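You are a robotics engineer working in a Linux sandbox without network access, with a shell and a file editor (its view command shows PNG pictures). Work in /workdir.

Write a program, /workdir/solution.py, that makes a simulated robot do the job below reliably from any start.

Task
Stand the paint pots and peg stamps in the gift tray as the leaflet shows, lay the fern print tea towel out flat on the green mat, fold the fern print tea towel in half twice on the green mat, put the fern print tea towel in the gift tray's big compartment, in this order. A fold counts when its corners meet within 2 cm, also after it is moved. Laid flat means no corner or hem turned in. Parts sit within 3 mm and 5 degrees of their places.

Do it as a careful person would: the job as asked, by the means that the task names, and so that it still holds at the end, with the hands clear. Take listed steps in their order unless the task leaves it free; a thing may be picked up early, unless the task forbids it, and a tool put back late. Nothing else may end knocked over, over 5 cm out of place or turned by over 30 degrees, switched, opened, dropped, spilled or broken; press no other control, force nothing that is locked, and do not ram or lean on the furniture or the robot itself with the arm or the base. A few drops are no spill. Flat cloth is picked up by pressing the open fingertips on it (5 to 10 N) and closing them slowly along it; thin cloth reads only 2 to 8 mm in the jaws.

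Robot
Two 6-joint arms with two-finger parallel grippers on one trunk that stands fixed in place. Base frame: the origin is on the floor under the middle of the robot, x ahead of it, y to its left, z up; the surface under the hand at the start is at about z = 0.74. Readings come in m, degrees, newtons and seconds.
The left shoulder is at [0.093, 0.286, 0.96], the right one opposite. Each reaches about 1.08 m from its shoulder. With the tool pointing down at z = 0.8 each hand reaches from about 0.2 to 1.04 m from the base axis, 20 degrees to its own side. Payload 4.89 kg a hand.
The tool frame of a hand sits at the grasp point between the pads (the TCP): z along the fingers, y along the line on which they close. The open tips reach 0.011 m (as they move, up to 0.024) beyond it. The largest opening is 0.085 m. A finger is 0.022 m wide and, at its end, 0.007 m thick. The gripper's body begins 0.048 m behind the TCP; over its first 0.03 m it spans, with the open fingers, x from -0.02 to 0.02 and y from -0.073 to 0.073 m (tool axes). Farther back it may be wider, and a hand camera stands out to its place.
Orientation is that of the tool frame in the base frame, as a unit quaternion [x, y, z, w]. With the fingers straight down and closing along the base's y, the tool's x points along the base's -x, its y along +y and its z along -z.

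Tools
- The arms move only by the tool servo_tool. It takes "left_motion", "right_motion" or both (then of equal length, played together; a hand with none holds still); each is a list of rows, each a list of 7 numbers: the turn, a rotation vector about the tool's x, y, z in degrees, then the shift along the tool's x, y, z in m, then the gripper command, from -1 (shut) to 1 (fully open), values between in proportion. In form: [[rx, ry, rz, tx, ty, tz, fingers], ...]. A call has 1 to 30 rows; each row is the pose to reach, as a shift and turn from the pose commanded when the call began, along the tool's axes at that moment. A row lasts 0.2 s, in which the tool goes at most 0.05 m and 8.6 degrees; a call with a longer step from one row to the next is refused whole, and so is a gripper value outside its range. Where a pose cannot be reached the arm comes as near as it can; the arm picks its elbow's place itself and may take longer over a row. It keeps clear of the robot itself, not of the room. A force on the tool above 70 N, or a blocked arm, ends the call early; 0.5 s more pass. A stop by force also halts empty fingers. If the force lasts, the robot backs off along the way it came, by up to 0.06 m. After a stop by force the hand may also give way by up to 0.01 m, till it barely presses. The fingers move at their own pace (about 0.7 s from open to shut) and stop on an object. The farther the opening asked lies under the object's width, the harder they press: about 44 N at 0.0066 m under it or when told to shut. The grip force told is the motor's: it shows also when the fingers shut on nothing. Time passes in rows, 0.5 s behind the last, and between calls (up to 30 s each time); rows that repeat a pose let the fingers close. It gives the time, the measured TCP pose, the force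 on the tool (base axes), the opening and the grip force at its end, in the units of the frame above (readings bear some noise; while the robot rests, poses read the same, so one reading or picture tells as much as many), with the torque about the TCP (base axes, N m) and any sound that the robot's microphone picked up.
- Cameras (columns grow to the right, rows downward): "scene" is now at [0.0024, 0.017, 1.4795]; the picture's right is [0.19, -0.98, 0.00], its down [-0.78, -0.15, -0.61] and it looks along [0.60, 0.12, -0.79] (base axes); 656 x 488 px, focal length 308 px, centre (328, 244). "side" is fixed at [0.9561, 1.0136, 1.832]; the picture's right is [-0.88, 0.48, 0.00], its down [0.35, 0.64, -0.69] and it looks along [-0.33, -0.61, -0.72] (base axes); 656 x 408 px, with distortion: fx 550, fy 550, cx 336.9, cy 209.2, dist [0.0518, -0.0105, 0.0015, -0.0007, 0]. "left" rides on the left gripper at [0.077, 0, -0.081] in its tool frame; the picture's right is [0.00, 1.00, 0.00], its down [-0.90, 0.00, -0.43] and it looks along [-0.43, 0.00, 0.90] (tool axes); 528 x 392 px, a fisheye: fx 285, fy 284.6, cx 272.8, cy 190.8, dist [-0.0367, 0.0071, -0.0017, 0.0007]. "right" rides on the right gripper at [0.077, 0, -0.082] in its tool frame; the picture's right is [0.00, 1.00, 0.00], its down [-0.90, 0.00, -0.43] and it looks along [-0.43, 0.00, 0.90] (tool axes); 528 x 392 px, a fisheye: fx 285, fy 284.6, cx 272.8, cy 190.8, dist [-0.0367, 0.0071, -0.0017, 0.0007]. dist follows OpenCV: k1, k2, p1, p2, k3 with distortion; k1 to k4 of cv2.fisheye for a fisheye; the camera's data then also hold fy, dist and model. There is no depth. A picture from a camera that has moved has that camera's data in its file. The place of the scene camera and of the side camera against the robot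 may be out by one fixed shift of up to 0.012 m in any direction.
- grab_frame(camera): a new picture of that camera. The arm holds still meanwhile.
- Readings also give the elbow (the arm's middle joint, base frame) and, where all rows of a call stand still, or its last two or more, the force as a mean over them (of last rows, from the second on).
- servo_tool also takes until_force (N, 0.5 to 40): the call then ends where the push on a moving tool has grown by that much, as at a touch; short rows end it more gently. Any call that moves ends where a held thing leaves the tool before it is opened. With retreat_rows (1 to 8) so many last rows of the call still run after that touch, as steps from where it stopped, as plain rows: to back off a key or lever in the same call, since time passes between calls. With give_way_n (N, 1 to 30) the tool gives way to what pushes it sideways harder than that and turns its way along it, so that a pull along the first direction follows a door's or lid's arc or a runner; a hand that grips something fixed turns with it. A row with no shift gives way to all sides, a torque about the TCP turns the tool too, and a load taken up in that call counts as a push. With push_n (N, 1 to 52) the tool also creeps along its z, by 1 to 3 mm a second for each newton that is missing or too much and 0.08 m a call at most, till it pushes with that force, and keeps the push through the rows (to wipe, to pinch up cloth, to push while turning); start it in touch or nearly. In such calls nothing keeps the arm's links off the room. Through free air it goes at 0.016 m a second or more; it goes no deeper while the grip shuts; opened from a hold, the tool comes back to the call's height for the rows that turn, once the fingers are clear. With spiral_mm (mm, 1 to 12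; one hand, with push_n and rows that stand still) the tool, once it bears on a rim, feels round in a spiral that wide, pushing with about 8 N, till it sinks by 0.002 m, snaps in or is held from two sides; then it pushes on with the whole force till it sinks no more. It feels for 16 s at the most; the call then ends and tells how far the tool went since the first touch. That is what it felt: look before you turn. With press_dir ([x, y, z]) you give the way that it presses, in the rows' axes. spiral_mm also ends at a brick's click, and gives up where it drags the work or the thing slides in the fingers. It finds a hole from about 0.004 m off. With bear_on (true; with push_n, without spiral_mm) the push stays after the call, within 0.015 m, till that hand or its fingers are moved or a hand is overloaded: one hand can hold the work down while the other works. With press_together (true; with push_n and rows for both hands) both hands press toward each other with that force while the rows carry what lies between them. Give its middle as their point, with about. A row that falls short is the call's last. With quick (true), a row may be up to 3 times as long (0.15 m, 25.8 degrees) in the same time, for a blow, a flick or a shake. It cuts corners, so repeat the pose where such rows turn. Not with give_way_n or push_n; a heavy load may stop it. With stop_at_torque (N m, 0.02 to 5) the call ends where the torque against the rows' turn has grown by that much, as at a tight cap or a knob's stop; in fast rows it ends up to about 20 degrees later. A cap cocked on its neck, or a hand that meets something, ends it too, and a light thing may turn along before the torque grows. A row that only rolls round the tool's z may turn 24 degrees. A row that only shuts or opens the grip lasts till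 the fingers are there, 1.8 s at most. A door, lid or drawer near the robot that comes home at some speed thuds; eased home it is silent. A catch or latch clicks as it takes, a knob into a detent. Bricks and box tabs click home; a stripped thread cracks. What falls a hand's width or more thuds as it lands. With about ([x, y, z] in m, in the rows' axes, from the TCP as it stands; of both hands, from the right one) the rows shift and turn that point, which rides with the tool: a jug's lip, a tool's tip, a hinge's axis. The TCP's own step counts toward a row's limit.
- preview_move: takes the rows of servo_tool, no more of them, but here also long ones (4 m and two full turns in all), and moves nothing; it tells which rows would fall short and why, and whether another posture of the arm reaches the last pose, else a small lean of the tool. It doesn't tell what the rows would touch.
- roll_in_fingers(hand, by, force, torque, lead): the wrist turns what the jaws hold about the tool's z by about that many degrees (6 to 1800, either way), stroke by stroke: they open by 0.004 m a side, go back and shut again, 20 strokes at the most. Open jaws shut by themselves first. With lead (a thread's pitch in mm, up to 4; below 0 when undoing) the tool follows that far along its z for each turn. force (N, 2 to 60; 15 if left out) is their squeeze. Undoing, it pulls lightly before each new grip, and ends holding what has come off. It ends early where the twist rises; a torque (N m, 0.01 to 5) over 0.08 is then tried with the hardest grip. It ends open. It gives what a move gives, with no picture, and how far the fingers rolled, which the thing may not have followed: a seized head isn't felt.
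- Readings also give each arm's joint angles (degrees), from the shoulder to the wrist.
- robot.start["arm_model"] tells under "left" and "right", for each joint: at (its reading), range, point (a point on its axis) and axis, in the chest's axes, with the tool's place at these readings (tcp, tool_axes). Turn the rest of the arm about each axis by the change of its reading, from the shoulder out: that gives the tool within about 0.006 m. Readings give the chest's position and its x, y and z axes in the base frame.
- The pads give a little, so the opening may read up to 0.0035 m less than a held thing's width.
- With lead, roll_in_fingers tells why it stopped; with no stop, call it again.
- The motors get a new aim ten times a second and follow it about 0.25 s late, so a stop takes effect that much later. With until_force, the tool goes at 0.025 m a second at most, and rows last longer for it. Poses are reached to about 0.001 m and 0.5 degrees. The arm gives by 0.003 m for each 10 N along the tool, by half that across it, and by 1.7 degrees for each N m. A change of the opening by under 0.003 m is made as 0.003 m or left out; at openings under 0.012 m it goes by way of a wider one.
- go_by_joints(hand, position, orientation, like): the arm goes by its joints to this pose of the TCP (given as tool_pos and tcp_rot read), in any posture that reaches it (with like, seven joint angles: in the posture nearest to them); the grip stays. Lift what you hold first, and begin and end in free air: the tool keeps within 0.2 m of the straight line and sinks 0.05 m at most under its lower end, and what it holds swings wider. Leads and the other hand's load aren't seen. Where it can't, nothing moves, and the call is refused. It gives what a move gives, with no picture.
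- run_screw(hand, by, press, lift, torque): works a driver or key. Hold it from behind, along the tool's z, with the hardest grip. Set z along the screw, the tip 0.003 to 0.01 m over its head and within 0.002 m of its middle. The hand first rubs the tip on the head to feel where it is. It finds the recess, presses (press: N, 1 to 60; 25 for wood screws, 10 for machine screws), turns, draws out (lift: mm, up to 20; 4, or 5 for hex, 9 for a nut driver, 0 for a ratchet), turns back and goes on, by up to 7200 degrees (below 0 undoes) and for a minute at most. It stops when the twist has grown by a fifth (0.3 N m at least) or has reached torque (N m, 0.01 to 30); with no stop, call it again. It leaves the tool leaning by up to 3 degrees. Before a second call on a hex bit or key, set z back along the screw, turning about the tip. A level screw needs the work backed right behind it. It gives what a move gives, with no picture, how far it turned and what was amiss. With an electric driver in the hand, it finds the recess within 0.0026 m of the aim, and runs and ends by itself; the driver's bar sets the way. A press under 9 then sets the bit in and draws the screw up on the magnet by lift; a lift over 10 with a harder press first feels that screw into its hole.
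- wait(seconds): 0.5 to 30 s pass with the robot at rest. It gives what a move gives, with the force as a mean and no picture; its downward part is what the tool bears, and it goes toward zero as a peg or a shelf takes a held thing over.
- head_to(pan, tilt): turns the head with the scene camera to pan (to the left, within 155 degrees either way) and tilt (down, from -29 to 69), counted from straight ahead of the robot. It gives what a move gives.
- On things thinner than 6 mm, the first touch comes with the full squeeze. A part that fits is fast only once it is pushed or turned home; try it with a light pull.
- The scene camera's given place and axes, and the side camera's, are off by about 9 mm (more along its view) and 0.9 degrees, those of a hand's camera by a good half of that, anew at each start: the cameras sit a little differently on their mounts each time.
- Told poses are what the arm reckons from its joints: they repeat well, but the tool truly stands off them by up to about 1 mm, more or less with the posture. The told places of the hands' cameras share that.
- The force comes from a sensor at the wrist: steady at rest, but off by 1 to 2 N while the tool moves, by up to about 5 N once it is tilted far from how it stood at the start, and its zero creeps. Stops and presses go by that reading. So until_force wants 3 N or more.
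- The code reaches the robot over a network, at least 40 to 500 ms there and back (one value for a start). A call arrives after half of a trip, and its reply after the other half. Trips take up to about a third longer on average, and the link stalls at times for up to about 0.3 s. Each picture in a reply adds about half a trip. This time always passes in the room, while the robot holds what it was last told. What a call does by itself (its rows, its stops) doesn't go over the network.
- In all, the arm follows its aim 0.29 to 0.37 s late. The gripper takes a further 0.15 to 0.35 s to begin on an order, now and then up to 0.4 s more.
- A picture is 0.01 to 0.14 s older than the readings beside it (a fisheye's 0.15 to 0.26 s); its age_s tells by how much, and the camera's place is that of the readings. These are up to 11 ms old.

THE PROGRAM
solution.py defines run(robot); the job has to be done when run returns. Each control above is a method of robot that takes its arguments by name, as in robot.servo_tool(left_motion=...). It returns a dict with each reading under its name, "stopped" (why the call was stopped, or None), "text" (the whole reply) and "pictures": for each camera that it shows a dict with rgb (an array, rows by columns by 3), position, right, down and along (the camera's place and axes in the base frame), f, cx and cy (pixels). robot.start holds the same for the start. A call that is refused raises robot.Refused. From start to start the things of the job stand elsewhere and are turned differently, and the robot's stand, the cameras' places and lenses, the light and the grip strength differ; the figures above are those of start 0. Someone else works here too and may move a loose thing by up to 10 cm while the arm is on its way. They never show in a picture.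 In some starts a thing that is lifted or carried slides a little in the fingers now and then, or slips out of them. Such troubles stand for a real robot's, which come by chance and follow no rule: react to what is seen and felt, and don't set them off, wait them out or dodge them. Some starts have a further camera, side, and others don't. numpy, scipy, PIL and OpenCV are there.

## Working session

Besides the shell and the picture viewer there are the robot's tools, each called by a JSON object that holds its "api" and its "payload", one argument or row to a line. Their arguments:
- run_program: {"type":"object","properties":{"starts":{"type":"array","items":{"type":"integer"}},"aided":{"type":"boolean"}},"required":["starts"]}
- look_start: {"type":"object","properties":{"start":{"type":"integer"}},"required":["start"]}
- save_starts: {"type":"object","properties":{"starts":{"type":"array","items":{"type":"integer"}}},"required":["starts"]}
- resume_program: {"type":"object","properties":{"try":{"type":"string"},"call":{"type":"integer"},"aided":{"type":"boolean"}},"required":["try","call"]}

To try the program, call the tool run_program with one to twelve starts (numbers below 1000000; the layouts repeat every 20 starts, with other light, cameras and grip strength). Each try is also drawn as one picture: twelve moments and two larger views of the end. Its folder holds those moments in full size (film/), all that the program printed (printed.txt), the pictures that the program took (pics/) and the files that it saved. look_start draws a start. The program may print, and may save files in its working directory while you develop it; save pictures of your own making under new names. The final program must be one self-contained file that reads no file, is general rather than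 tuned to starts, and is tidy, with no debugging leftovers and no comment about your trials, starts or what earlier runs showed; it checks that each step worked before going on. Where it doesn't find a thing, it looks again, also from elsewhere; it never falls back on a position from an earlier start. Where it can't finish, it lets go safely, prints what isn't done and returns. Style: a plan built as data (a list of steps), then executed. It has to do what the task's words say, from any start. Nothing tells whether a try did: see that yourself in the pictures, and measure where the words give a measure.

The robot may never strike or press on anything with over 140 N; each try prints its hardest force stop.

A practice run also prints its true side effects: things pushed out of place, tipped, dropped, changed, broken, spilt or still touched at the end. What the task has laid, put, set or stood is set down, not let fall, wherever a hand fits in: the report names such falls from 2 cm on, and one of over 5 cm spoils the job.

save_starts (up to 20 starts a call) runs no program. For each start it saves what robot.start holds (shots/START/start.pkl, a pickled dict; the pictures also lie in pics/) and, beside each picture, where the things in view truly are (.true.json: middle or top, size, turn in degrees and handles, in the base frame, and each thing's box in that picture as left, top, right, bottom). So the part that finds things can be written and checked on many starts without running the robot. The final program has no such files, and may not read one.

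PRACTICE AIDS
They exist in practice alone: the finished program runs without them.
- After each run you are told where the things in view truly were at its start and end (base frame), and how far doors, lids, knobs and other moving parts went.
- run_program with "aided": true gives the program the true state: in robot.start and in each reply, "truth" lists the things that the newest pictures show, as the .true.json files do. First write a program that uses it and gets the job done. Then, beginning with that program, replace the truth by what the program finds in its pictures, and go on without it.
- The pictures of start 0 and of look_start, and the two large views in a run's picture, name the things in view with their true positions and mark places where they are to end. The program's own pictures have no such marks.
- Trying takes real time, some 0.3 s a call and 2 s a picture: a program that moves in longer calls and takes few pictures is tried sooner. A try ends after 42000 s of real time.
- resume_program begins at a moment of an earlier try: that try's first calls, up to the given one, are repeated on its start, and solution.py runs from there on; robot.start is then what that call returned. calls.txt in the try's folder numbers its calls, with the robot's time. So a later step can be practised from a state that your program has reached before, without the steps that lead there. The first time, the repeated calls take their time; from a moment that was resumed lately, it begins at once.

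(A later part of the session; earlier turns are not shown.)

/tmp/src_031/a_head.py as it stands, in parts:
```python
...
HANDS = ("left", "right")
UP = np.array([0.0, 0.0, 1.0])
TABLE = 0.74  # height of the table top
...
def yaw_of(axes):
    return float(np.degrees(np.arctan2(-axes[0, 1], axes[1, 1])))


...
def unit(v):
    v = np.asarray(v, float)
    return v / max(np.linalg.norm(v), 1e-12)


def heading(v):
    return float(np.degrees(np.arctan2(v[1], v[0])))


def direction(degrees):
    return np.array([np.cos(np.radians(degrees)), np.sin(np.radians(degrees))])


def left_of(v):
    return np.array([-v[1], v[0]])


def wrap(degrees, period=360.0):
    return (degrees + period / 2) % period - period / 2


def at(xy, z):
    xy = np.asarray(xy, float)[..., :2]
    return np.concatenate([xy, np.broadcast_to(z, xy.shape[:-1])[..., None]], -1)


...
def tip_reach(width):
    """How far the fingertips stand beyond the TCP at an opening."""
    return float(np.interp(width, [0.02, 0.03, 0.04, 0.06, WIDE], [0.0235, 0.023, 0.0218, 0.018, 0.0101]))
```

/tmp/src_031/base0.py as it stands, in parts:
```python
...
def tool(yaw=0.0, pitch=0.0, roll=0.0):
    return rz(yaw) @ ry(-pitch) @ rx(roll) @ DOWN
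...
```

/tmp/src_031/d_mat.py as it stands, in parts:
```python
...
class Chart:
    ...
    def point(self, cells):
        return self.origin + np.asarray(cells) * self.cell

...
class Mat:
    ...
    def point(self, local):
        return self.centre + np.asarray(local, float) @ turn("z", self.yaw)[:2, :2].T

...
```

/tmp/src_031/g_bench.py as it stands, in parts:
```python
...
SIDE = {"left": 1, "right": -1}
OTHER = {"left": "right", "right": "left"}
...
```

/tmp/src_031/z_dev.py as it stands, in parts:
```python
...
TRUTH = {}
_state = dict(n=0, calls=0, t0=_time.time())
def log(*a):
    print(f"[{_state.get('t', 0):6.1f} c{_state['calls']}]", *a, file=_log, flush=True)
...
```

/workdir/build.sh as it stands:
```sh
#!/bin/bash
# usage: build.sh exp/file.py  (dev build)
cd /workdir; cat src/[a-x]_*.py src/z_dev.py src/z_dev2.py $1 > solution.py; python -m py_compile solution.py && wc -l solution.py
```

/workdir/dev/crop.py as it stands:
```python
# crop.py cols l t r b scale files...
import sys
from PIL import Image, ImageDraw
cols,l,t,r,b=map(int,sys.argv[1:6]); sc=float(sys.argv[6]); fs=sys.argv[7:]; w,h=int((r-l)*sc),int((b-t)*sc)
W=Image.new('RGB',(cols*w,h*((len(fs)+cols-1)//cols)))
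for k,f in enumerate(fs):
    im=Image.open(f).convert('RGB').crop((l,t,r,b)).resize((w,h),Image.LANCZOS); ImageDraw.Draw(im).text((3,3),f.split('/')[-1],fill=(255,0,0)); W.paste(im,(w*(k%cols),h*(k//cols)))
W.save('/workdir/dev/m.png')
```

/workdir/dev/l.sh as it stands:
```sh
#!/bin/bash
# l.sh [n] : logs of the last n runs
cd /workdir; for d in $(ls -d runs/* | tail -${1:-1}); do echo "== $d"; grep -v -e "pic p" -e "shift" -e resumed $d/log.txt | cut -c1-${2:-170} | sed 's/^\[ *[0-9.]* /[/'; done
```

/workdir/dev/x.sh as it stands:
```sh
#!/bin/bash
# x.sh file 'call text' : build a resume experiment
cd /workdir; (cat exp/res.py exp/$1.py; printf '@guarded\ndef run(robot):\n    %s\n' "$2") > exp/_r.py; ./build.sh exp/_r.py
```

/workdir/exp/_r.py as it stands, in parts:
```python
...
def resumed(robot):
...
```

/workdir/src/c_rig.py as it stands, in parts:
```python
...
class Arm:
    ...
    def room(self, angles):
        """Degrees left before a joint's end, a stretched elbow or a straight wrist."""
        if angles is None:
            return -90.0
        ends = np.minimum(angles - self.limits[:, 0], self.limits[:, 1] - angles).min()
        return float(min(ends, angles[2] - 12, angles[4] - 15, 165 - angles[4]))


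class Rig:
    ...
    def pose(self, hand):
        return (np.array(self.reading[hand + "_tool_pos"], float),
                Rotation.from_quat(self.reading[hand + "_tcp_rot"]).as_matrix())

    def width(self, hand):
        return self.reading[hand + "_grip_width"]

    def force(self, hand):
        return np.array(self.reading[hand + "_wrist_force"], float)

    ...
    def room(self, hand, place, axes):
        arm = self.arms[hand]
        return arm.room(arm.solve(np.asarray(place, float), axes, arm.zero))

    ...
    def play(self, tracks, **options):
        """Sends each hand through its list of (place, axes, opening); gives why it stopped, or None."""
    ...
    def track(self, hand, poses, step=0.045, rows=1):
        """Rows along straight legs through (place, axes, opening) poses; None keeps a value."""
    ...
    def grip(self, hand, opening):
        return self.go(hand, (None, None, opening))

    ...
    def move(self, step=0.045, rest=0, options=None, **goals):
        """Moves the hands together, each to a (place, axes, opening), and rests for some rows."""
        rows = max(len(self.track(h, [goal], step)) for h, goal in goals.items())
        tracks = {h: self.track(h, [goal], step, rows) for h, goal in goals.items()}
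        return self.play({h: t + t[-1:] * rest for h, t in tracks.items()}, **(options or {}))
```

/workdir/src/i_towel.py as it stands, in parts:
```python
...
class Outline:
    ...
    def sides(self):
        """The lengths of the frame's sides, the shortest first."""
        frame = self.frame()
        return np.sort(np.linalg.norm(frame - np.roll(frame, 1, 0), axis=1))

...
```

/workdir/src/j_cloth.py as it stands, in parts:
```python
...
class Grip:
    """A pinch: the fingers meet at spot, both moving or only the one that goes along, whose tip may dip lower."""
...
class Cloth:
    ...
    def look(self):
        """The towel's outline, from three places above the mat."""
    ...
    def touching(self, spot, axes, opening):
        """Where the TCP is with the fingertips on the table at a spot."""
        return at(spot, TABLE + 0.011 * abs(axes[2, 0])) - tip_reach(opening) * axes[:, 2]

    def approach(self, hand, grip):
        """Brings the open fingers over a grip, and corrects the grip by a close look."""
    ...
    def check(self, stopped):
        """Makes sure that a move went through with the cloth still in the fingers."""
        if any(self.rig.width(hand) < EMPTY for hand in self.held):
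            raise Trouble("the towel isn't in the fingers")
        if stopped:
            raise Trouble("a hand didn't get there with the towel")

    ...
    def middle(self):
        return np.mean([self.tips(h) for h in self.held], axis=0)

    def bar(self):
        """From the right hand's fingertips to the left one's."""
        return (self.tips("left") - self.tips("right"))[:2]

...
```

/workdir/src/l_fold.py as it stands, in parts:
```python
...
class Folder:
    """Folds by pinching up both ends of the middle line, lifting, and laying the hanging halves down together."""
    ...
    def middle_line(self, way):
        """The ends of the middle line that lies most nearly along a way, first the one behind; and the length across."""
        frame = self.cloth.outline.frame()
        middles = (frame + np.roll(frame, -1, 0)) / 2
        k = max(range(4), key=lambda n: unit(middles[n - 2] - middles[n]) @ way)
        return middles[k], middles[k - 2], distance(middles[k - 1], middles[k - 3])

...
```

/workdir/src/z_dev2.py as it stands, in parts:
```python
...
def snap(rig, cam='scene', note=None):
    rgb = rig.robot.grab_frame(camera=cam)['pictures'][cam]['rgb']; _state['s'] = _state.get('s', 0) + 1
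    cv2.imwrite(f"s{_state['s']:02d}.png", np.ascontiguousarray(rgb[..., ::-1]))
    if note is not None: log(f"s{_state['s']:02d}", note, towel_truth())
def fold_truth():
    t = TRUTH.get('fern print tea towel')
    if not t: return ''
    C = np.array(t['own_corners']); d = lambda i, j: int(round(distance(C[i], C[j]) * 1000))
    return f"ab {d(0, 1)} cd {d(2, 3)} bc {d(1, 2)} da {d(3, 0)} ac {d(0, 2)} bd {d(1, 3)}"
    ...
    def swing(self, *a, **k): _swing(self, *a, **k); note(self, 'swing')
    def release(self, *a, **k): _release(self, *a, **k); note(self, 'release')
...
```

```bash
cd /workdir; dev/l.sh | tail -n +4
```

```text
[c16] pinch left [555.5  90.5] yaw -89 tilt 0 w 0.0084 took 22 b [20, -104, 2]
[c16] pinch right [559.8 -79.4] yaw 91 tilt 0 w 0.0044 took 22 d [-181, -116, 3]
[c17] s02 pinched tip [556.2  90.2   2.8] [8.4, 4.4] a(443,103,1) b(452,108,1) c(671,108,4) d(673,105,1)
[c19] s03 hung tip [555.8  90.6 143.5] [8.4, 4.4] a(549,100,25) b(543,107,45) c(573,102,26) d(568,97,22)
[c22] s04 beyond tip [295.1 155.   25.2] [8.4, 4.4] a(279,164,-93) b(278,171,-72) c(304,166,-93) d(297,161,-97)
[c24] s05 edge tip [405.2 155.2  25. ] [8.4, 4.4] a(316,163,-40) b(326,171,-26) c(334,166,-45) d(329,160,-44)
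[c26] s06 on tip [515.2 155.3  15.1] [8.4, 4.4] a(399,165,7) b(414,174,4) c(403,167,1) d(401,161,4)
[c28] s07 tail tip [574.7 155.4   8.2] [8.4, 4.4] a(455,165,7) b(470,173,4) c(459,167,1) d(457,161,4)
[c31] s08 released tip [574.6 155.4  78.3] [26.4, 26.4] a(455,164,7) b(471,173,4) c(459,167,1) d(458,161,4)
[c39] o02 area 0.26 [1.6, 1.7, 1.7, 2.2] [156. 227.] T [[455, 164, 747], [471, 173, 744], [459, 167, 741], [458, 161, 744]] open 0.26 top 0.76 sides [19, 14, 7, 5]
[c39] ab 19 cd 7 bc 14 da 5 ac 8 bd 18 [146.  158.1 218.4 225.8]
```

```bash
cd /workdir; python dev/crop.py 2 180 120 380 260 4 runs/034_start0/s03.png runs/034_start0/s05.png runs/034_start0/s07.png runs/036_start0/s05.png
```

```text
(no output)
```

View /workdir/dev/m.png

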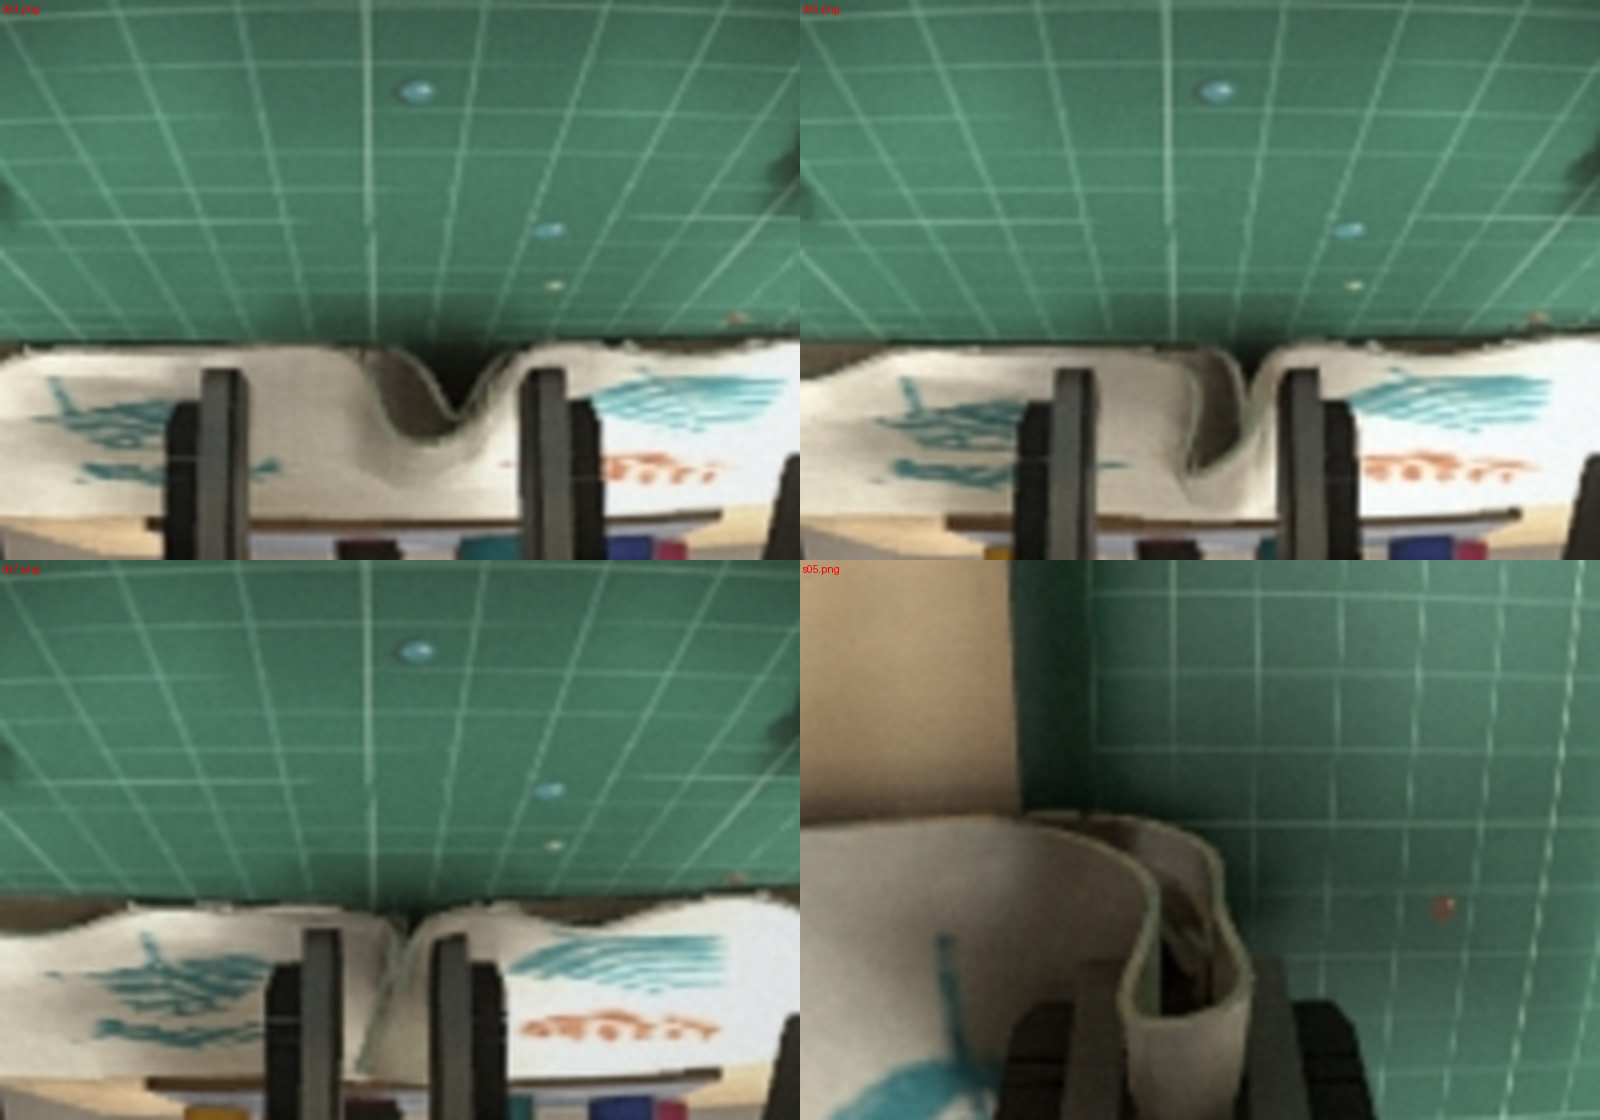

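```bash
cd /workdir; cat > exp/r12.py <<'EOF'
def hang2(robot, span=0.085, inset=0.022, inset_crease=0.022, offset=0.0, force=9.0, steps=4, part=0.0, dip=0.0):
    name, bench, rig, cloth = resumed(robot); mat = bench.mat
    cloth.look(); f = Folder(cloth)
    right, left, across = f.middle_line(direction(mat.yaw + 90))
    along = unit(left - right); way = direction(mat.yaw)
    C = np.array(TRUTH['fern print tea towel']['own_corners']); hem_hand = 'left' if C[:, 1].mean() > (left + right)[1] / 2 else 'right'
    def legs(what):
        snap(rig, hem_hand); C = np.array(TRUTH['fern print tea towel']['own_corners']); p, a = rig.pose(hem_hand); tip = p + tip_reach(rig.width(hem_hand)) * a[:, 2]
        d = C - tip; out = d[:, :2] @ along * SIDE[hem_hand]; d[:, :2] -= np.outer(d[:, :2] @ along, along)
        log(what, [round(rig.width(h) * 1000, 1) for h in (hem_hand, OTHER[hem_hand])], 'legs', (np.linalg.norm(d, axis=1) * 1000).round(), 'out', (out * 1000).round(), 'Fz', rig.force(hem_hand)[2], 'T', np.round(rig.reading[hem_hand + '_wrist_torque'], 2).tolist())
    grips = {hand: Grip(end - SIDE[hand] * (inset if hand == hem_hand else inset_crease) * along + offset * way, left_of(along), -SIDE[hand] * along, True, -90.0 * SIDE[hand], span)
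             for hand, end in (("left", left), ("right", right))}
    for hand in sorted(grips): cloth.approach(hand, grips[hand])
    places = {h: cloth.touching(grip.start, rig.aim[h][1], grip.span) for h, grip in grips.items()}
    rig.move(**{h: (place + 0.02 * UP,) for h, place in places.items()})
    rig.move(step=0.005, options={"until_force": 5}, **{h: (place + 0.003 * UP,) for h, place in places.items()})
    rig.move(rest=1, options={"push_n": force}, **{h: (None,) for h in grips}); legs('pressed')
    ws = np.linspace(span, part, steps + 1)[1:]
    rig.play({h: rig.track(h, [(None, None, w) for w in ws[:steps // 2]]) for h in HANDS}, push_n=force); legs('half')
    rig.play({h: rig.track(h, [(None, None, w) for w in ws[steps // 2:]] + [(None,)]) for h in HANDS}, push_n=force); legs('shut')
    if part:
        rig.move(**{h: (cloth.touching(grips[h].start, rig.aim[h][1], 0.0) + 0.005 * UP,) for h in HANDS}); rig.move(rest=1, **{h: (None, None, 0.0) for h in HANDS}); legs('shut2')
    cloth.held |= set(HANDS)
    cloth.swing(cloth.middle(), (across - span) / 2 + 0.05, rest=4); legs('hung')
EOF
dev/x.sh r12 'hang2(robot, offset=0.005)'
```

```text
1997 solution.py
```

{"api": "resume_program", "payload": {
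  "try": "032_start0",
  "call": 169,
  "aided": true
}}

```text
start 0: the program ran to its end; ended at 380 s after 20 calls; force stops 0; side effects: gift towel is still touched; picture: runs/037_start0/film.png
truly, at the start (base frame, m): gift tray middle [0.612, 0.49, 0.754], turned -98.0 degrees; teal fabric paint pot middle [0.612, -0.24, 0.771], turned -87.0 degrees; yellow fabric paint pot middle [0.47, -0.307, 0.771], turned 51.0 degrees; pink fabric paint pot middle [0.711, -0.329, 0.771], turned -5.0 degrees; blue fabric paint pot middle [0.679, -0.273, 0.771], turned -115.0 degrees; green peg stamp middle [0.555, -0.323, 0.771], turned 93.0 degrees; red peg stamp middle [0.611, -0.309, 0.771], turned 152.0 degrees; black peg stamp middle [0.55, -0.244, 0.771], turned 173.0 degrees; fern print tea towel middle [0.574, -0.001, 0.761], its own corners [[0.685, 0.059, 0.75], [0.612, -0.033, 0.741], [0.479, -0.048, 0.741], [0.48, 0.116, 0.744]], 24% lying open; green mat top [0.575, 0.07, 0.74], turned -90.0 degrees; gift tray's big compartment top [0.552, 0.498, 0.745], turned -98.0 degrees; small parts board middle [0.584, -0.282, 0.744], turned -87.0 degrees; gift set leaflet middle [0.902, 0.068, 0.873], turned -89.0 degrees
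truly, at the end (base frame, m): gift tray middle [0.612, 0.49, 0.754], turned -98.0 degrees; teal fabric paint pot middle [0.612, -0.24, 0.771], turned -87.0 degrees; yellow fabric paint pot middle [0.47, -0.307, 0.771], turned 51.0 degrees; pink fabric paint pot middle [0.711, -0.329, 0.771], turned -5.0 degrees; blue fabric paint pot middle [0.679, -0.273, 0.771], turned -115.0 degrees; green peg stamp middle [0.555, -0.323, 0.771], turned 93.0 degrees; red peg stamp middle [0.611, -0.309, 0.771], turned 152.0 degrees; black peg stamp middle [0.55, -0.244, 0.771], turned 173.0 degrees; fern print tea towel middle [0.56, 0.002, 0.854], its own corners [[0.561, 0.086, 0.761], [0.558, 0.092, 0.776], [0.569, 0.11, 0.792], [0.565, 0.104, 0.786]], 8% lying open; green mat top [0.575, 0.07, 0.74], turned -90.0 degrees; gift tray's big compartment top [0.552, 0.498, 0.745], turned -98.0 degrees; small parts board middle [0.584, -0.282, 0.744], turned -87.0 degrees; gift set leaflet middle [0.902, 0.068, 0.873], turned -89.0 degrees
t 379.2 real 78
```

```bash
cd /workdir; dev/x.sh r12 'hang2(robot, inset=0.012, steps=8)'
```

```text
1997 solution.py
```

{"api": "resume_program", "payload": {
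  "try": "032_start0",
  "call": 169,
  "aided": true
}}

```text
start 0: the program ran to its end; ended at 383 s after 20 calls; force stops 0; side effects: gift towel is still touched; picture: runs/038_start0/film.png
truly, at the start (base frame, m): gift tray middle [0.612, 0.49, 0.754], turned -98.0 degrees; teal fabric paint pot middle [0.612, -0.24, 0.771], turned -87.0 degrees; yellow fabric paint pot middle [0.47, -0.307, 0.771], turned 51.0 degrees; pink fabric paint pot middle [0.711, -0.329, 0.771], turned -5.0 degrees; blue fabric paint pot middle [0.679, -0.273, 0.771], turned -115.0 degrees; green peg stamp middle [0.555, -0.323, 0.771], turned 93.0 degrees; red peg stamp middle [0.611, -0.309, 0.771], turned 152.0 degrees; black peg stamp middle [0.55, -0.244, 0.771], turned 173.0 degrees; fern print tea towel middle [0.574, -0.001, 0.761], its own corners [[0.685, 0.059, 0.75], [0.612, -0.033, 0.741], [0.479, -0.048, 0.741], [0.48, 0.116, 0.744]], 24% lying open; green mat top [0.575, 0.07, 0.74], turned -90.0 degrees; gift tray's big compartment top [0.552, 0.498, 0.745], turned -98.0 degrees; small parts board middle [0.584, -0.282, 0.744], turned -87.0 degrees; gift set leaflet middle [0.902, 0.068, 0.873], turned -89.0 degrees
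truly, at the end (base frame, m): gift tray middle [0.612, 0.49, 0.754], turned -98.0 degrees; teal fabric paint pot middle [0.612, -0.24, 0.771], turned -87.0 degrees; yellow fabric paint pot middle [0.47, -0.307, 0.771], turned 51.0 degrees; pink fabric paint pot middle [0.711, -0.329, 0.771], turned -5.0 degrees; blue fabric paint pot middle [0.679, -0.273, 0.771], turned -115.0 degrees; green peg stamp middle [0.555, -0.323, 0.771], turned 93.0 degrees; red peg stamp middle [0.611, -0.309, 0.771], turned 152.0 degrees; black peg stamp middle [0.55, -0.244, 0.771], turned 173.0 degrees; fern print tea towel middle [0.557, -0.013, 0.837], its own corners [[0.531, 0.045, 0.742], [0.553, 0.106, 0.787], [0.57, 0.101, 0.775], [0.592, -0.006, 0.741]], 9% lying open; green mat top [0.575, 0.07, 0.74], turned -90.0 degrees; gift tray's big compartment top [0.552, 0.498, 0.745], turned -98.0 degrees; small parts board middle [0.584, -0.282, 0.744], turned -87.0 degrees; gift set leaflet middle [0.902, 0.068, 0.873], turned -89.0 degrees
t 382.9 real 93
```

```bash
cd /workdir; dev/l.sh 2 | grep -v o01
```

```text
== runs/037_start0
[c14] pressed [85.7, 85.7] legs [153. 147. 140. 143.] out [19. 24. 22. 19.] Fz 7.5 T [0.1, 0.01, 0.01]
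[c16] half [40.9, 40.5] legs [130. 123. 120. 122.] out [20. 25. 22. 19.] Fz 9.8 T [0.08, 0.05, 0.02]
[c18] shut [4.7, 3.6] legs [128. 118. 103. 104.] out [12. 17. 22. 20.] Fz 8.8 T [0.01, -0.06, 0.03]
[c20] hung [4.7, 3.6] legs [132. 117. 101. 107.] out [-5.  2. 19. 13.] Fz -0.2 T [-0.03, -0.02, -0.02]
== runs/038_start0
[c14] pressed [85.7, 85.7] legs [147. 141. 146. 149.] out [ 8. 13. 11.  8.] Fz 8.7 T [0.09, 0.07, 0.01]
[c16] half [42.0, 41.2] legs [126. 118. 127. 129.] out [10. 15. 11.  9.] Fz 10.8 T [0.0, 0.02, 0.02]
[c18] shut [8.7, 4.0] legs [113. 105. 115. 117.] out [ 7. 10.  7.  4.] Fz 10.6 T [-0.04, 0.0, 0.01]
[c20] hung [8.7, 4.0] legs [152. 105. 118. 155.] out [ -56.    5.   -1. -108.] Fz -0.2 T [0.09, -0.08, -0.01]
```

```bash
cd /workdir; cat > exp/r12.py <<'EOF'
def hang2(robot, stages=((0.085, 0.025), (0.055, 0.0)), inset=0.022, inset_crease=0.022, offset=0.0, force=9.0, lay=False):
    name, bench, rig, cloth = resumed(robot); mat = bench.mat
    cloth.look(); f = Folder(cloth); span = stages[0][0]
    right, left, across = f.middle_line(direction(mat.yaw + 90))
    along = unit(left - right); way = direction(mat.yaw)
    C = np.array(TRUTH['fern print tea towel']['own_corners']); hem_hand = 'left' if C[:, 1].mean() > (left + right)[1] / 2 else 'right'
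    def legs(what):
        snap(rig, hem_hand); C = np.array(TRUTH['fern print tea towel']['own_corners']); p, a = rig.pose(hem_hand); tip = p + tip_reach(rig.width(hem_hand)) * a[:, 2]
        d = C - tip; out = d[:, :2] @ along * SIDE[hem_hand]; d[:, :2] -= np.outer(d[:, :2] @ along, along)
        log(f"s{_state['s']:02d}", what, [round(rig.width(h) * 1000, 1) for h in (hem_hand, OTHER[hem_hand])], 'legs', (np.linalg.norm(d, axis=1) * 1000).round(), 'out', (out * 1000).round(), 'Fz', rig.force(hem_hand)[2], 'x %.1f' % (tip[0] * 1000))
    grips = {hand: Grip(end - SIDE[hand] * (inset if hand == hem_hand else inset_crease) * along + offset * way, left_of(along), -SIDE[hand] * along, True, -90.0 * SIDE[hand], span)
             for hand, end in (("left", left), ("right", right))}
    for hand in sorted(grips): cloth.approach(hand, grips[hand])
    for k, (first, last) in enumerate(stages):
        if k:
            rig.move(**{h: (rig.aim[h][0] + 0.018 * UP,) for h in HANDS}); rig.move(rest=1, **{h: (None, None, first) for h in HANDS})
        places = {h: cloth.touching(grip.start, rig.aim[h][1], first) for h, grip in grips.items()}
        rig.move(**{h: (place + 0.02 * UP,) for h, place in places.items()})
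        rig.move(step=0.005, options={"until_force": 5}, **{h: (place + 0.003 * UP,) for h, place in places.items()})
        rig.move(rest=1, options={"push_n": force}, **{h: (None,) for h in grips}); legs('pressed')
        rig.play({h: rig.track(h, [(None, None, w) for w in np.linspace(first, last, 5)[1:]] + [(None,)]) for h in HANDS}, push_n=force); legs('shut')
    cloth.held |= set(HANDS); depth = (across - sum(a - b for a, b in stages)) / 2
    cloth.swing(cloth.middle(), depth + 0.05, rest=4); legs('hung')
    if lay:
        edge, low = -mat.half[0] - 0.03, 0.025
        cloth.swing(mat.point([edge - 0.06, 0.0]), depth + 0.04, wrap(mat.yaw - heading(cloth.bar()), 90))
        cloth.swing(mat.point([edge - 0.06, 0.0]), low, rest=2); legs('beyond')
        cloth.swing(mat.point([edge + 0.12, 0.0]), 0.015, step=0.015)
        cloth.swing(mat.point([-0.03, 0.0]), 0.008, step=0.02); legs('tail')
        cloth.release(*HANDS, opening=0.026); legs('released')
        o = cloth.look(); log(fold_truth(), o.sides() * 1000); print(fold_truth())
EOF
dev/x.sh r12 'hang2(robot, lay=True)'
```

```text
2004 solution.py
```

{"api": "resume_program", "payload": {
  "try": "032_start0",
  "call": 169,
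  "aided": true
}}

```text
start 0: the program ran to its end; ended at 428 s after 43 calls; force stops 0; side effects: none; picture: runs/039_start0/film.png
truly, at the start (base frame, m): gift tray middle [0.612, 0.49, 0.754], turned -98.0 degrees; teal fabric paint pot middle [0.612, -0.24, 0.771], turned -87.0 degrees; yellow fabric paint pot middle [0.47, -0.307, 0.771], turned 51.0 degrees; pink fabric paint pot middle [0.711, -0.329, 0.771], turned -5.0 degrees; blue fabric paint pot middle [0.679, -0.273, 0.771], turned -115.0 degrees; green peg stamp middle [0.555, -0.323, 0.771], turned 93.0 degrees; red peg stamp middle [0.611, -0.309, 0.771], turned 152.0 degrees; black peg stamp middle [0.55, -0.244, 0.771], turned 173.0 degrees; fern print tea towel middle [0.574, -0.001, 0.761], its own corners [[0.685, 0.059, 0.75], [0.612, -0.033, 0.741], [0.479, -0.048, 0.741], [0.48, 0.116, 0.744]], 24% lying open; green mat top [0.575, 0.07, 0.74], turned -90.0 degrees; gift tray's big compartment top [0.552, 0.498, 0.745], turned -98.0 degrees; small parts board middle [0.584, -0.282, 0.744], turned -87.0 degrees; gift set leaflet middle [0.902, 0.068, 0.873], turned -89.0 degrees
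truly, at the end (base frame, m): gift tray middle [0.612, 0.49, 0.754], turned -98.0 degrees; teal fabric paint pot middle [0.612, -0.24, 0.771], turned -87.0 degrees; yellow fabric paint pot middle [0.47, -0.307, 0.771], turned 51.0 degrees; pink fabric paint pot middle [0.711, -0.329, 0.771], turned -5.0 degrees; blue fabric paint pot middle [0.679, -0.273, 0.771], turned -115.0 degrees; green peg stamp middle [0.555, -0.323, 0.771], turned 93.0 degrees; red peg stamp middle [0.611, -0.309, 0.771], turned 152.0 degrees; black peg stamp middle [0.55, -0.244, 0.771], turned 173.0 degrees; fern print tea towel middle [0.52, 0.071, 0.744], its own corners [[0.444, 0.177, 0.746], [0.46, 0.182, 0.743], [0.452, 0.172, 0.741], [0.452, 0.168, 0.743]], 27% lying open; green mat top [0.575, 0.07, 0.74], turned -90.0 degrees; gift tray's big compartment top [0.552, 0.498, 0.745], turned -98.0 degrees; small parts board middle [0.584, -0.282, 0.744], turned -87.0 degrees; gift set leaflet middle [0.902, 0.068, 0.873], turned -89.0 degrees
ab 17 cd 4 bc 13 da 12 ac 11 bd 16
t 427.4 real 292
```

```bash
cd /workdir; dev/l.sh 1 | grep -v o01; d=$(ls -d runs/* | tail -1); python dev/crop.py 4 120 110 420 392 1.3 $d/s0[2-8].png $(ls $d/p*_left.png | tail -1)
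```

```text
== runs/039_start0
[c14] s01 pressed [85.7, 85.7] legs [147. 141. 146. 149.] out [18. 23. 21. 18.] Fz 8.2 x 555.8
[c16] s02 shut [23.2, 23.9] legs [115. 109. 115. 117.] out [22. 26. 22. 20.] Fz 9.5 x 556.4
[c17]    stop: stopped in row 1 (left hand): the held thing left the tool  ([0.5557, 0.0913, 0.7805], [0.0, 0.0, -0.4], 0.0232) ([0.5599, -0.0795, 0.7786], [0.8, 0
[c22] s03 pressed [55.7, 55.7] legs [117. 111. 116. 118.] out [21. 24. 20. 18.] Fz 6.7 x 556.0
[c24] s04 shut [6.8, 3.2] legs [ 97.  85.  99. 100.] out [21. 25. 16. 14.] Fz 8.9 x 556.9
[c26] s05 hung [4.7, 3.2] legs [105.  87. 102. 105.] out [20. 26. 13.  8.] Fz -0.6 x 555.5
[c29] s06 beyond [4.7, 3.2] legs [105.  87. 101. 105.] out [20. 26. 13.  8.] Fz 0.1 x 295.1
[c32] s07 tail [5.1, 3.2] legs [102.  86.  95.  95.] out [22. 28. 17. 14.] Fz 5.2 x 545.4
[c35] s08 released [26.0, 26.4] legs [123. 113. 120. 119.] out [23. 28. 18. 14.] Fz -0.1 x 544.0
[c43] o02 area 0.27 [0.7, 1.6, 1.9, 5.0] [231. 159.] T [[444, 177, 746], [460, 182, 743], [452, 172, 741], [452, 168, 743]] open 0.27 top 0.76 sides [17, 13, 4, 12
[c43] ab 17 cd 4 bc 13 da 12 ac 11 bd 16 [154.  158.7 218.8 224.9]
```

View /workdir/dev/m.png

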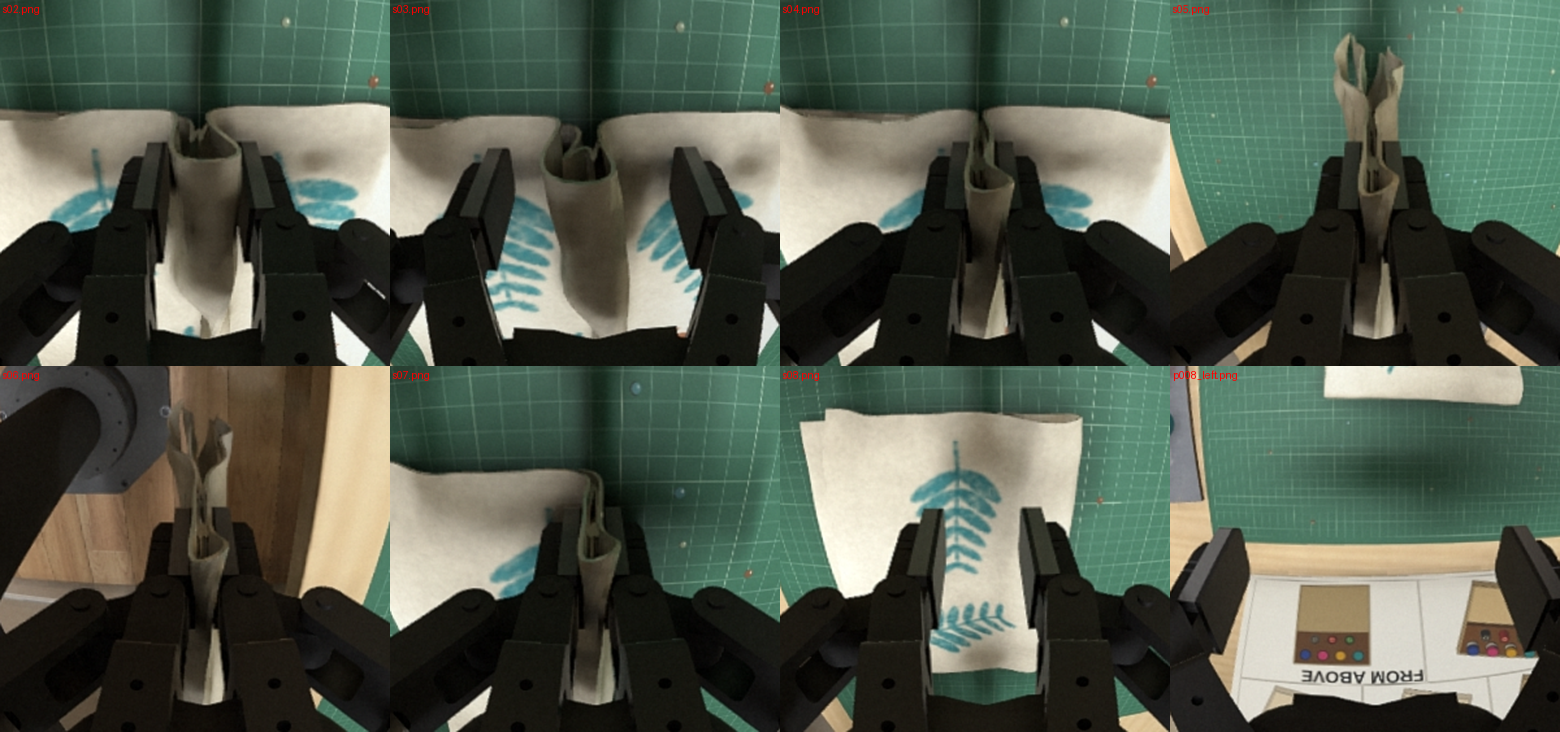

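```bash
cd /workdir; python - <<'EOF'
s=open('exp/r12.py').read()
s=s.replace("rig.move(**{h: (rig.aim[h][0] + 0.018 * UP,) for h in HANDS}); rig.move(rest=1, **{h: (None, None, first) for h in HANDS})",
"rig.move(**{h: (rig.aim[h][0] + 0.006 * UP,) for h in HANDS}); rig.move(rest=1, **{h: (rig.aim[h][0] + 0.004 * UP, None, first) for h in HANDS})")
s=s.replace("rig.move(**{h: (place + 0.02 * UP,) for h, place in places.items()})","if not k: rig.move(**{h: (place + 0.02 * UP,) for h, place in places.items()})")
open('exp/r12.py','w').write(s)
EOF
dev/x.sh r12 'hang2(robot, stages=((0.085, 0.028), (0.045, 0.0)))'
```

```text
2004 solution.py
```

{"api": "resume_program", "payload": {
  "try": "032_start0",
  "call": 169,
  "aided": true
}}

```text
start 0: the program ran to its end; ended at 385 s after 25 calls; force stops 0; side effects: gift towel is still touched; picture: runs/040_start0/film.png
truly, at the start (base frame, m): gift tray middle [0.612, 0.49, 0.754], turned -98.0 degrees; teal fabric paint pot middle [0.612, -0.24, 0.771], turned -87.0 degrees; yellow fabric paint pot middle [0.47, -0.307, 0.771], turned 51.0 degrees; pink fabric paint pot middle [0.711, -0.329, 0.771], turned -5.0 degrees; blue fabric paint pot middle [0.679, -0.273, 0.771], turned -115.0 degrees; green peg stamp middle [0.555, -0.323, 0.771], turned 93.0 degrees; red peg stamp middle [0.611, -0.309, 0.771], turned 152.0 degrees; black peg stamp middle [0.55, -0.244, 0.771], turned 173.0 degrees; fern print tea towel middle [0.574, -0.001, 0.761], its own corners [[0.685, 0.059, 0.75], [0.612, -0.033, 0.741], [0.479, -0.048, 0.741], [0.48, 0.116, 0.744]], 24% lying open; green mat top [0.575, 0.07, 0.74], turned -90.0 degrees; gift tray's big compartment top [0.552, 0.498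, 0.745], turned -98.0 degrees; small parts board middle [0.584, -0.282, 0.744], turned -87.0 degrees; gift set leaflet middle [0.902, 0.068, 0.873], turned -89.0 degrees
truly, at the end (base frame, m): gift tray middle [0.612, 0.49, 0.754], turned -98.0 degrees; teal fabric paint pot middle [0.612, -0.24, 0.771], turned -87.0 degrees; yellow fabric paint pot middle [0.47, -0.307, 0.771], turned 51.0 degrees; pink fabric paint pot middle [0.711, -0.329, 0.771], turned -5.0 degrees; blue fabric paint pot middle [0.679, -0.273, 0.771], turned -115.0 degrees; green peg stamp middle [0.555, -0.323, 0.771], turned 93.0 degrees; red peg stamp middle [0.611, -0.309, 0.771], turned 152.0 degrees; black peg stamp middle [0.55, -0.244, 0.771], turned 173.0 degrees; fern print tea towel middle [0.558, 0.003, 0.845], its own corners [[0.546, 0.096, 0.764], [0.552, 0.109, 0.781], [0.578, 0.115, 0.792], [0.567, 0.096, 0.765]], 8% lying open; green mat top [0.575, 0.07, 0.74], turned -90.0 degrees; gift tray's big compartment top [0.552, 0.498, 0.745], turned -98.0 degrees; small parts board middle [0.584, -0.282, 0.744], turned -87.0 degrees; gift set leaflet middle [0.902, 0.068, 0.873], turned -89.0 degrees
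t 385.0 real 148
```

```bash
cd /workdir; dev/l.sh 1 | grep -v o01; dev/x.sh r12 'hang2(robot, stages=((0.085, 0.028), (0.045, 0.0)), lay=True)'
```

```text
== runs/040_start0
[c14] s01 pressed [85.7, 85.7] legs [148. 142. 145. 148.] out [19. 24. 22. 19.] Fz 9.1 x 556.1
[c16] s02 shut [27.2, 27.6] legs [119. 112. 119. 120.] out [20. 25. 22. 20.] Fz 9.2 x 556.8
[c17]    stop: stopped in row 1 (left hand): the held thing left the tool  ([0.5559, 0.0904, 0.7679], [-0.3, -0.3, -0.4], 0.0268) ([0.5598, -0.0795, 0.7674], [0.6,
[c21] s03 pressed [45.2, 45.6] legs [120. 113. 118. 120.] out [19. 24. 22. 19.] Fz 7.4 x 556.2
[c23] s04 shut [7.2, 3.6] legs [102.  97.  93. 104.] out [19. 23. 25. 20.] Fz 10.5 x 556.9
[c25] s05 hung [6.8, 3.6] legs [120. 103.  95. 118.] out [ 6. 18. 24.  5.] Fz -0.8 x 556.0
2004 solution.py
```

```bash
cd /workdir; cat > exp/r12.py <<'EOF'
def hang2(robot, stages=((0.085, 0.03), (0.072, 0.016)), inset=0.022, bite=0.015, pitch=65, offset=0.0, force=9.0, lay=False):
    name, bench, rig, cloth = resumed(robot); mat = bench.mat
    cloth.look(); f = Folder(cloth); span = stages[0][0]
    right, left, across = f.middle_line(direction(mat.yaw + 90))
    along = unit(left - right); way = direction(mat.yaw)
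    C = np.array(TRUTH['fern print tea towel']['own_corners']); hem_hand = 'left' if C[:, 1].mean() > (left + right)[1] / 2 else 'right'
    def legs(what):
        snap(rig, hem_hand); C = np.array(TRUTH['fern print tea towel']['own_corners']); p, a = rig.pose(hem_hand); tip = p + tip_reach(rig.width(hem_hand)) * a[:, 2]
        d = C - tip; out = d[:, :2] @ along * SIDE[hem_hand]; d[:, :2] -= np.outer(d[:, :2] @ along, along)
        log(f"s{_state['s']:02d}", what, [round(rig.width(h) * 1000, 1) for h in (hem_hand, OTHER[hem_hand])], 'legs', (np.linalg.norm(d, axis=1) * 1000).round(), 'out', (out * 1000).round(), 'Fz', rig.force(hem_hand)[2], 'x %.1f' % (tip[0] * 1000))
    grips = {hand: Grip(end - SIDE[hand] * inset * along + offset * way, left_of(along), -SIDE[hand] * along, True, -90.0 * SIDE[hand], span)
             for hand, end in (("left", left), ("right", right))}
    for hand in sorted(grips): cloth.approach(hand, grips[hand])
    def insist(**k): return rig.move(**k) and rig.move(**k)
    for k, (first, last) in enumerate(stages):
        places = {h: cloth.touching(grip.start, rig.aim[h][1], first) for h, grip in grips.items()}
        if k: insist(**{h: (rig.aim[h][0] + 0.007 * UP,) for h in HANDS}); insist(rest=1, **{h: (places[h] + 0.016 * UP, None, first) for h in HANDS})
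        else: rig.move(**{h: (place + 0.02 * UP,) for h, place in places.items()})
        rig.move(step=0.005, options={"until_force": 5}, **{h: (place + 0.003 * UP,) for h, place in places.items()})
        rig.move(rest=1, options={"push_n": force}, **{h: (None,) for h in grips})
        if not k: legs('pressed')
        rig.play({h: rig.track(h, [(None, None, w) for w in np.linspace(first, last, 5)[1:]] + [(None,)]) for h in HANDS}, push_n=force); legs('shut')
    insist(**{h: (cloth.touching(grips[h].spot, rig.aim[h][1], 0.0) + 0.008 * UP,) for h in HANDS}); insist(**{h: (None, None, 0.034) for h in HANDS})
    yaws = {h: yaw_of(rig.aim[h][1]) for h in HANDS}
    def pose(h, share, lift):
        axes = tool(yaws[h], pitch * share)
        return cloth.touching(grips[h].spot + share * (bite - inset) * grips[h].inward, axes, 0.0) + lift * UP, axes
    log('room', [round(rig.room(h, *pose(h, 1, 0))) for h in HANDS])
    log(rig.play({h: rig.track(h, [pose(h, s, 0.008) for s in np.linspace(0, 1, 11)[1:]] + [pose(h, 1, 0.004)]) for h in HANDS})); legs('pitched')
    rig.play({h: rig.track(h, [(None, None, w) for w in (0.022, 0.012, 0.0, 0.0)]) for h in HANDS}); legs('clamped')
    cloth.held |= set(HANDS); depth = (across - sum(a - b for a, b in stages)) / 2
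    def carry(middle, height, step=0.03, rest=0):
        shift = at(middle, TABLE + height) - cloth.middle()
        cloth.check(rig.move(step=step, rest=rest, **{h: (rig.aim[h][0] + shift,) for h in HANDS}))
    carry(cloth.middle(), depth + 0.05, rest=4); legs('hung')
    if lay:
        edge, low = -mat.half[0] - 0.03, 0.035
        carry(mat.point([edge - 0.05, -0.02]), depth + 0.04)
        carry(mat.point([edge - 0.05, -0.02]), low, rest=2); legs('beyond')
        carry(mat.point([edge + 0.12, -0.02]), 0.025, step=0.015)
        carry(mat.point([-0.03, -0.02]), 0.017, step=0.02); legs('tail')
        cloth.release(*HANDS, opening=0.03); legs('released')
        o = cloth.look(); log(fold_truth(), o.sides() * 1000); print(fold_truth())
EOF
dev/x.sh r12 'hang2(robot, lay=True)'
```

```text
2016 solution.py
```

{"api": "resume_program", "payload": {
  "try": "032_start0",
  "call": 169,
  "aided": true
}}

```text
start 0: the program ran to its end; ended at 412 s after 31 calls; force stops 1, the hardest at 92 N; side effects: gift towel is still touched; picture: runs/041_start0/film.png
truly, at the start (base frame, m): gift tray middle [0.612, 0.49, 0.754], turned -98.0 degrees; teal fabric paint pot middle [0.612, -0.24, 0.771], turned -87.0 degrees; yellow fabric paint pot middle [0.47, -0.307, 0.771], turned 51.0 degrees; pink fabric paint pot middle [0.711, -0.329, 0.771], turned -5.0 degrees; blue fabric paint pot middle [0.679, -0.273, 0.771], turned -115.0 degrees; green peg stamp middle [0.555, -0.323, 0.771], turned 93.0 degrees; red peg stamp middle [0.611, -0.309, 0.771], turned 152.0 degrees; black peg stamp middle [0.55, -0.244, 0.771], turned 173.0 degrees; fern print tea towel middle [0.574, -0.001, 0.761], its own corners [[0.685, 0.059, 0.75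], [0.612, -0.033, 0.741], [0.479, -0.048, 0.741], [0.48, 0.116, 0.744]], 24% lying open; green mat top [0.575, 0.07, 0.74], turned -90.0 degrees; gift tray's big compartment top [0.552, 0.498, 0.745], turned -98.0 degrees; small parts board middle [0.584, -0.282, 0.744], turned -87.0 degrees; gift set leaflet middle [0.902, 0.068, 0.873], turned -89.0 degrees
truly, at the end (base frame, m): gift tray middle [0.612, 0.49, 0.754], turned -98.0 degrees; teal fabric paint pot middle [0.612, -0.241, 0.771], turned -87.0 degrees; yellow fabric paint pot middle [0.47, -0.308, 0.771], turned 51.0 degrees; pink fabric paint pot middle [0.712, -0.33, 0.771], turned -5.0 degrees; blue fabric paint pot middle [0.679, -0.274, 0.771], turned -115.0 degrees; green peg stamp middle [0.555, -0.324, 0.771], turned 93.0 degrees; red peg stamp middle [0.611, -0.31, 0.771], turned 152.0 degrees; black peg stamp middle [0.55, -0.248, 0.771], turned 171.0 degrees; fern print tea towel middle [0.314, 0.049, 0.812], its own corners [[0.311, 0.15, 0.734], [0.304, 0.153, 0.751], [0.326, 0.155, 0.751], [0.32, 0.145, 0.741]], 8% lying open; green mat top [0.575, 0.07, 0.74], turned -90.0 degrees; gift tray's big compartment top [0.552, 0.498, 0.745], turned -98.0 degrees; small parts board middle [0.585, -0.282, 0.744], turned -87.0 degrees
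CRASH <run_path>.Trouble: a hand didn't get there with the towel
t 411.7 real 223
```

```bash
cd /workdir; dev/l.sh 1 | grep -v -e o01 -e "held thing"; d=$(ls -d runs/* | tail -1); python dev/crop.py 4 120 60 420 340 1.3 $d/s0[3-9].png $(ls $d/p*_left.png | tail -1)
```

```text
== runs/041_start0
[c14] s01 pressed [85.7, 85.7] legs [147. 141. 146. 149.] out [19. 24. 21. 18.] Fz 7.0 x 555.6
[c16] s02 shut [29.6, 29.6] legs [120. 114. 119. 121.] out [19. 24. 22. 19.] Fz 9.5 x 556.1
[c22] s03 shut [13.7, 14.8] legs [91. 85. 92. 93.] out [20. 24. 22. 20.] Fz 9.0 x 556.2
[c24] room [10, 11]
[c25]    stop: stopped in row 11 (right hand): the force on the tool passed its limit at 92 N (the readings are from after the stop)  ([0.5547, 0.1176, 0.7693], [-
[c25] stopped in row 11 (right hand): the force on the tool passed its limit at 92 N (the readings are from after the stop); the commanded pose is now the measured
[c26] s04 pitched [34.0, 34.4] legs [100.  94.  99. 100.] out [10. 14. 12.  9.] Fz 24.2 x 555.1
[c28] s05 clamped [6.5, 2.1] legs [ 99.  87.  98. 104.] out [11. 17. 16. 10.] Fz 0.2 x 554.6
[c30] s06 hung [6.5, 2.1] legs [124. 108. 107. 117.] out [10. 13. 15.  6.] Fz -3.0 x 554.3
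[c31]    CHECK a hand didn't get there with the towel {'right': (0.0021, [310.0, -60.0, 904.0]), 'left': (0.0065, [312.0, 160.0, 871.0])} fell short
[c31] Traceback (most recent call last):
  File "solution.py", line 1932, in run
    try: f(robot)
         ~^^^^^^^
  File "solution.py", line 2016, in run
    hang2(robot, lay=True)
    ~~~~~^^^^^^^^^^^^^^^^^
  File "solution.py", line 2008, in hang2
    carry(mat.point([edge - 0.05, -0.02]), depth + 0.04)
    ~~~~~^^^^^^^^^^^^^^^^^^^^^^^^^^^^^^^^^^^^^^^^^^^^^^^
  File "solution.py", line 2004, in carry
    ~~~~~~~~~~~^^^^^^^^^^^^^^^^^^^^^^^^^^^^^^^^^^^^^^^^^^^^^^^^^^^^^^^^^^^^^^^^^^^^^^^^^^^^^^^^
  File "solution.py", line 1926, in _spy_check
    try: _check(self, stopped)
         ~~~~~~^^^^^^^^^^^^^^^
  File "solution.py", line 1458, in check
    raise Trouble("a hand didn't get there with the towel")
<run_path>.Trouble: a hand didn't get there with the towel
```

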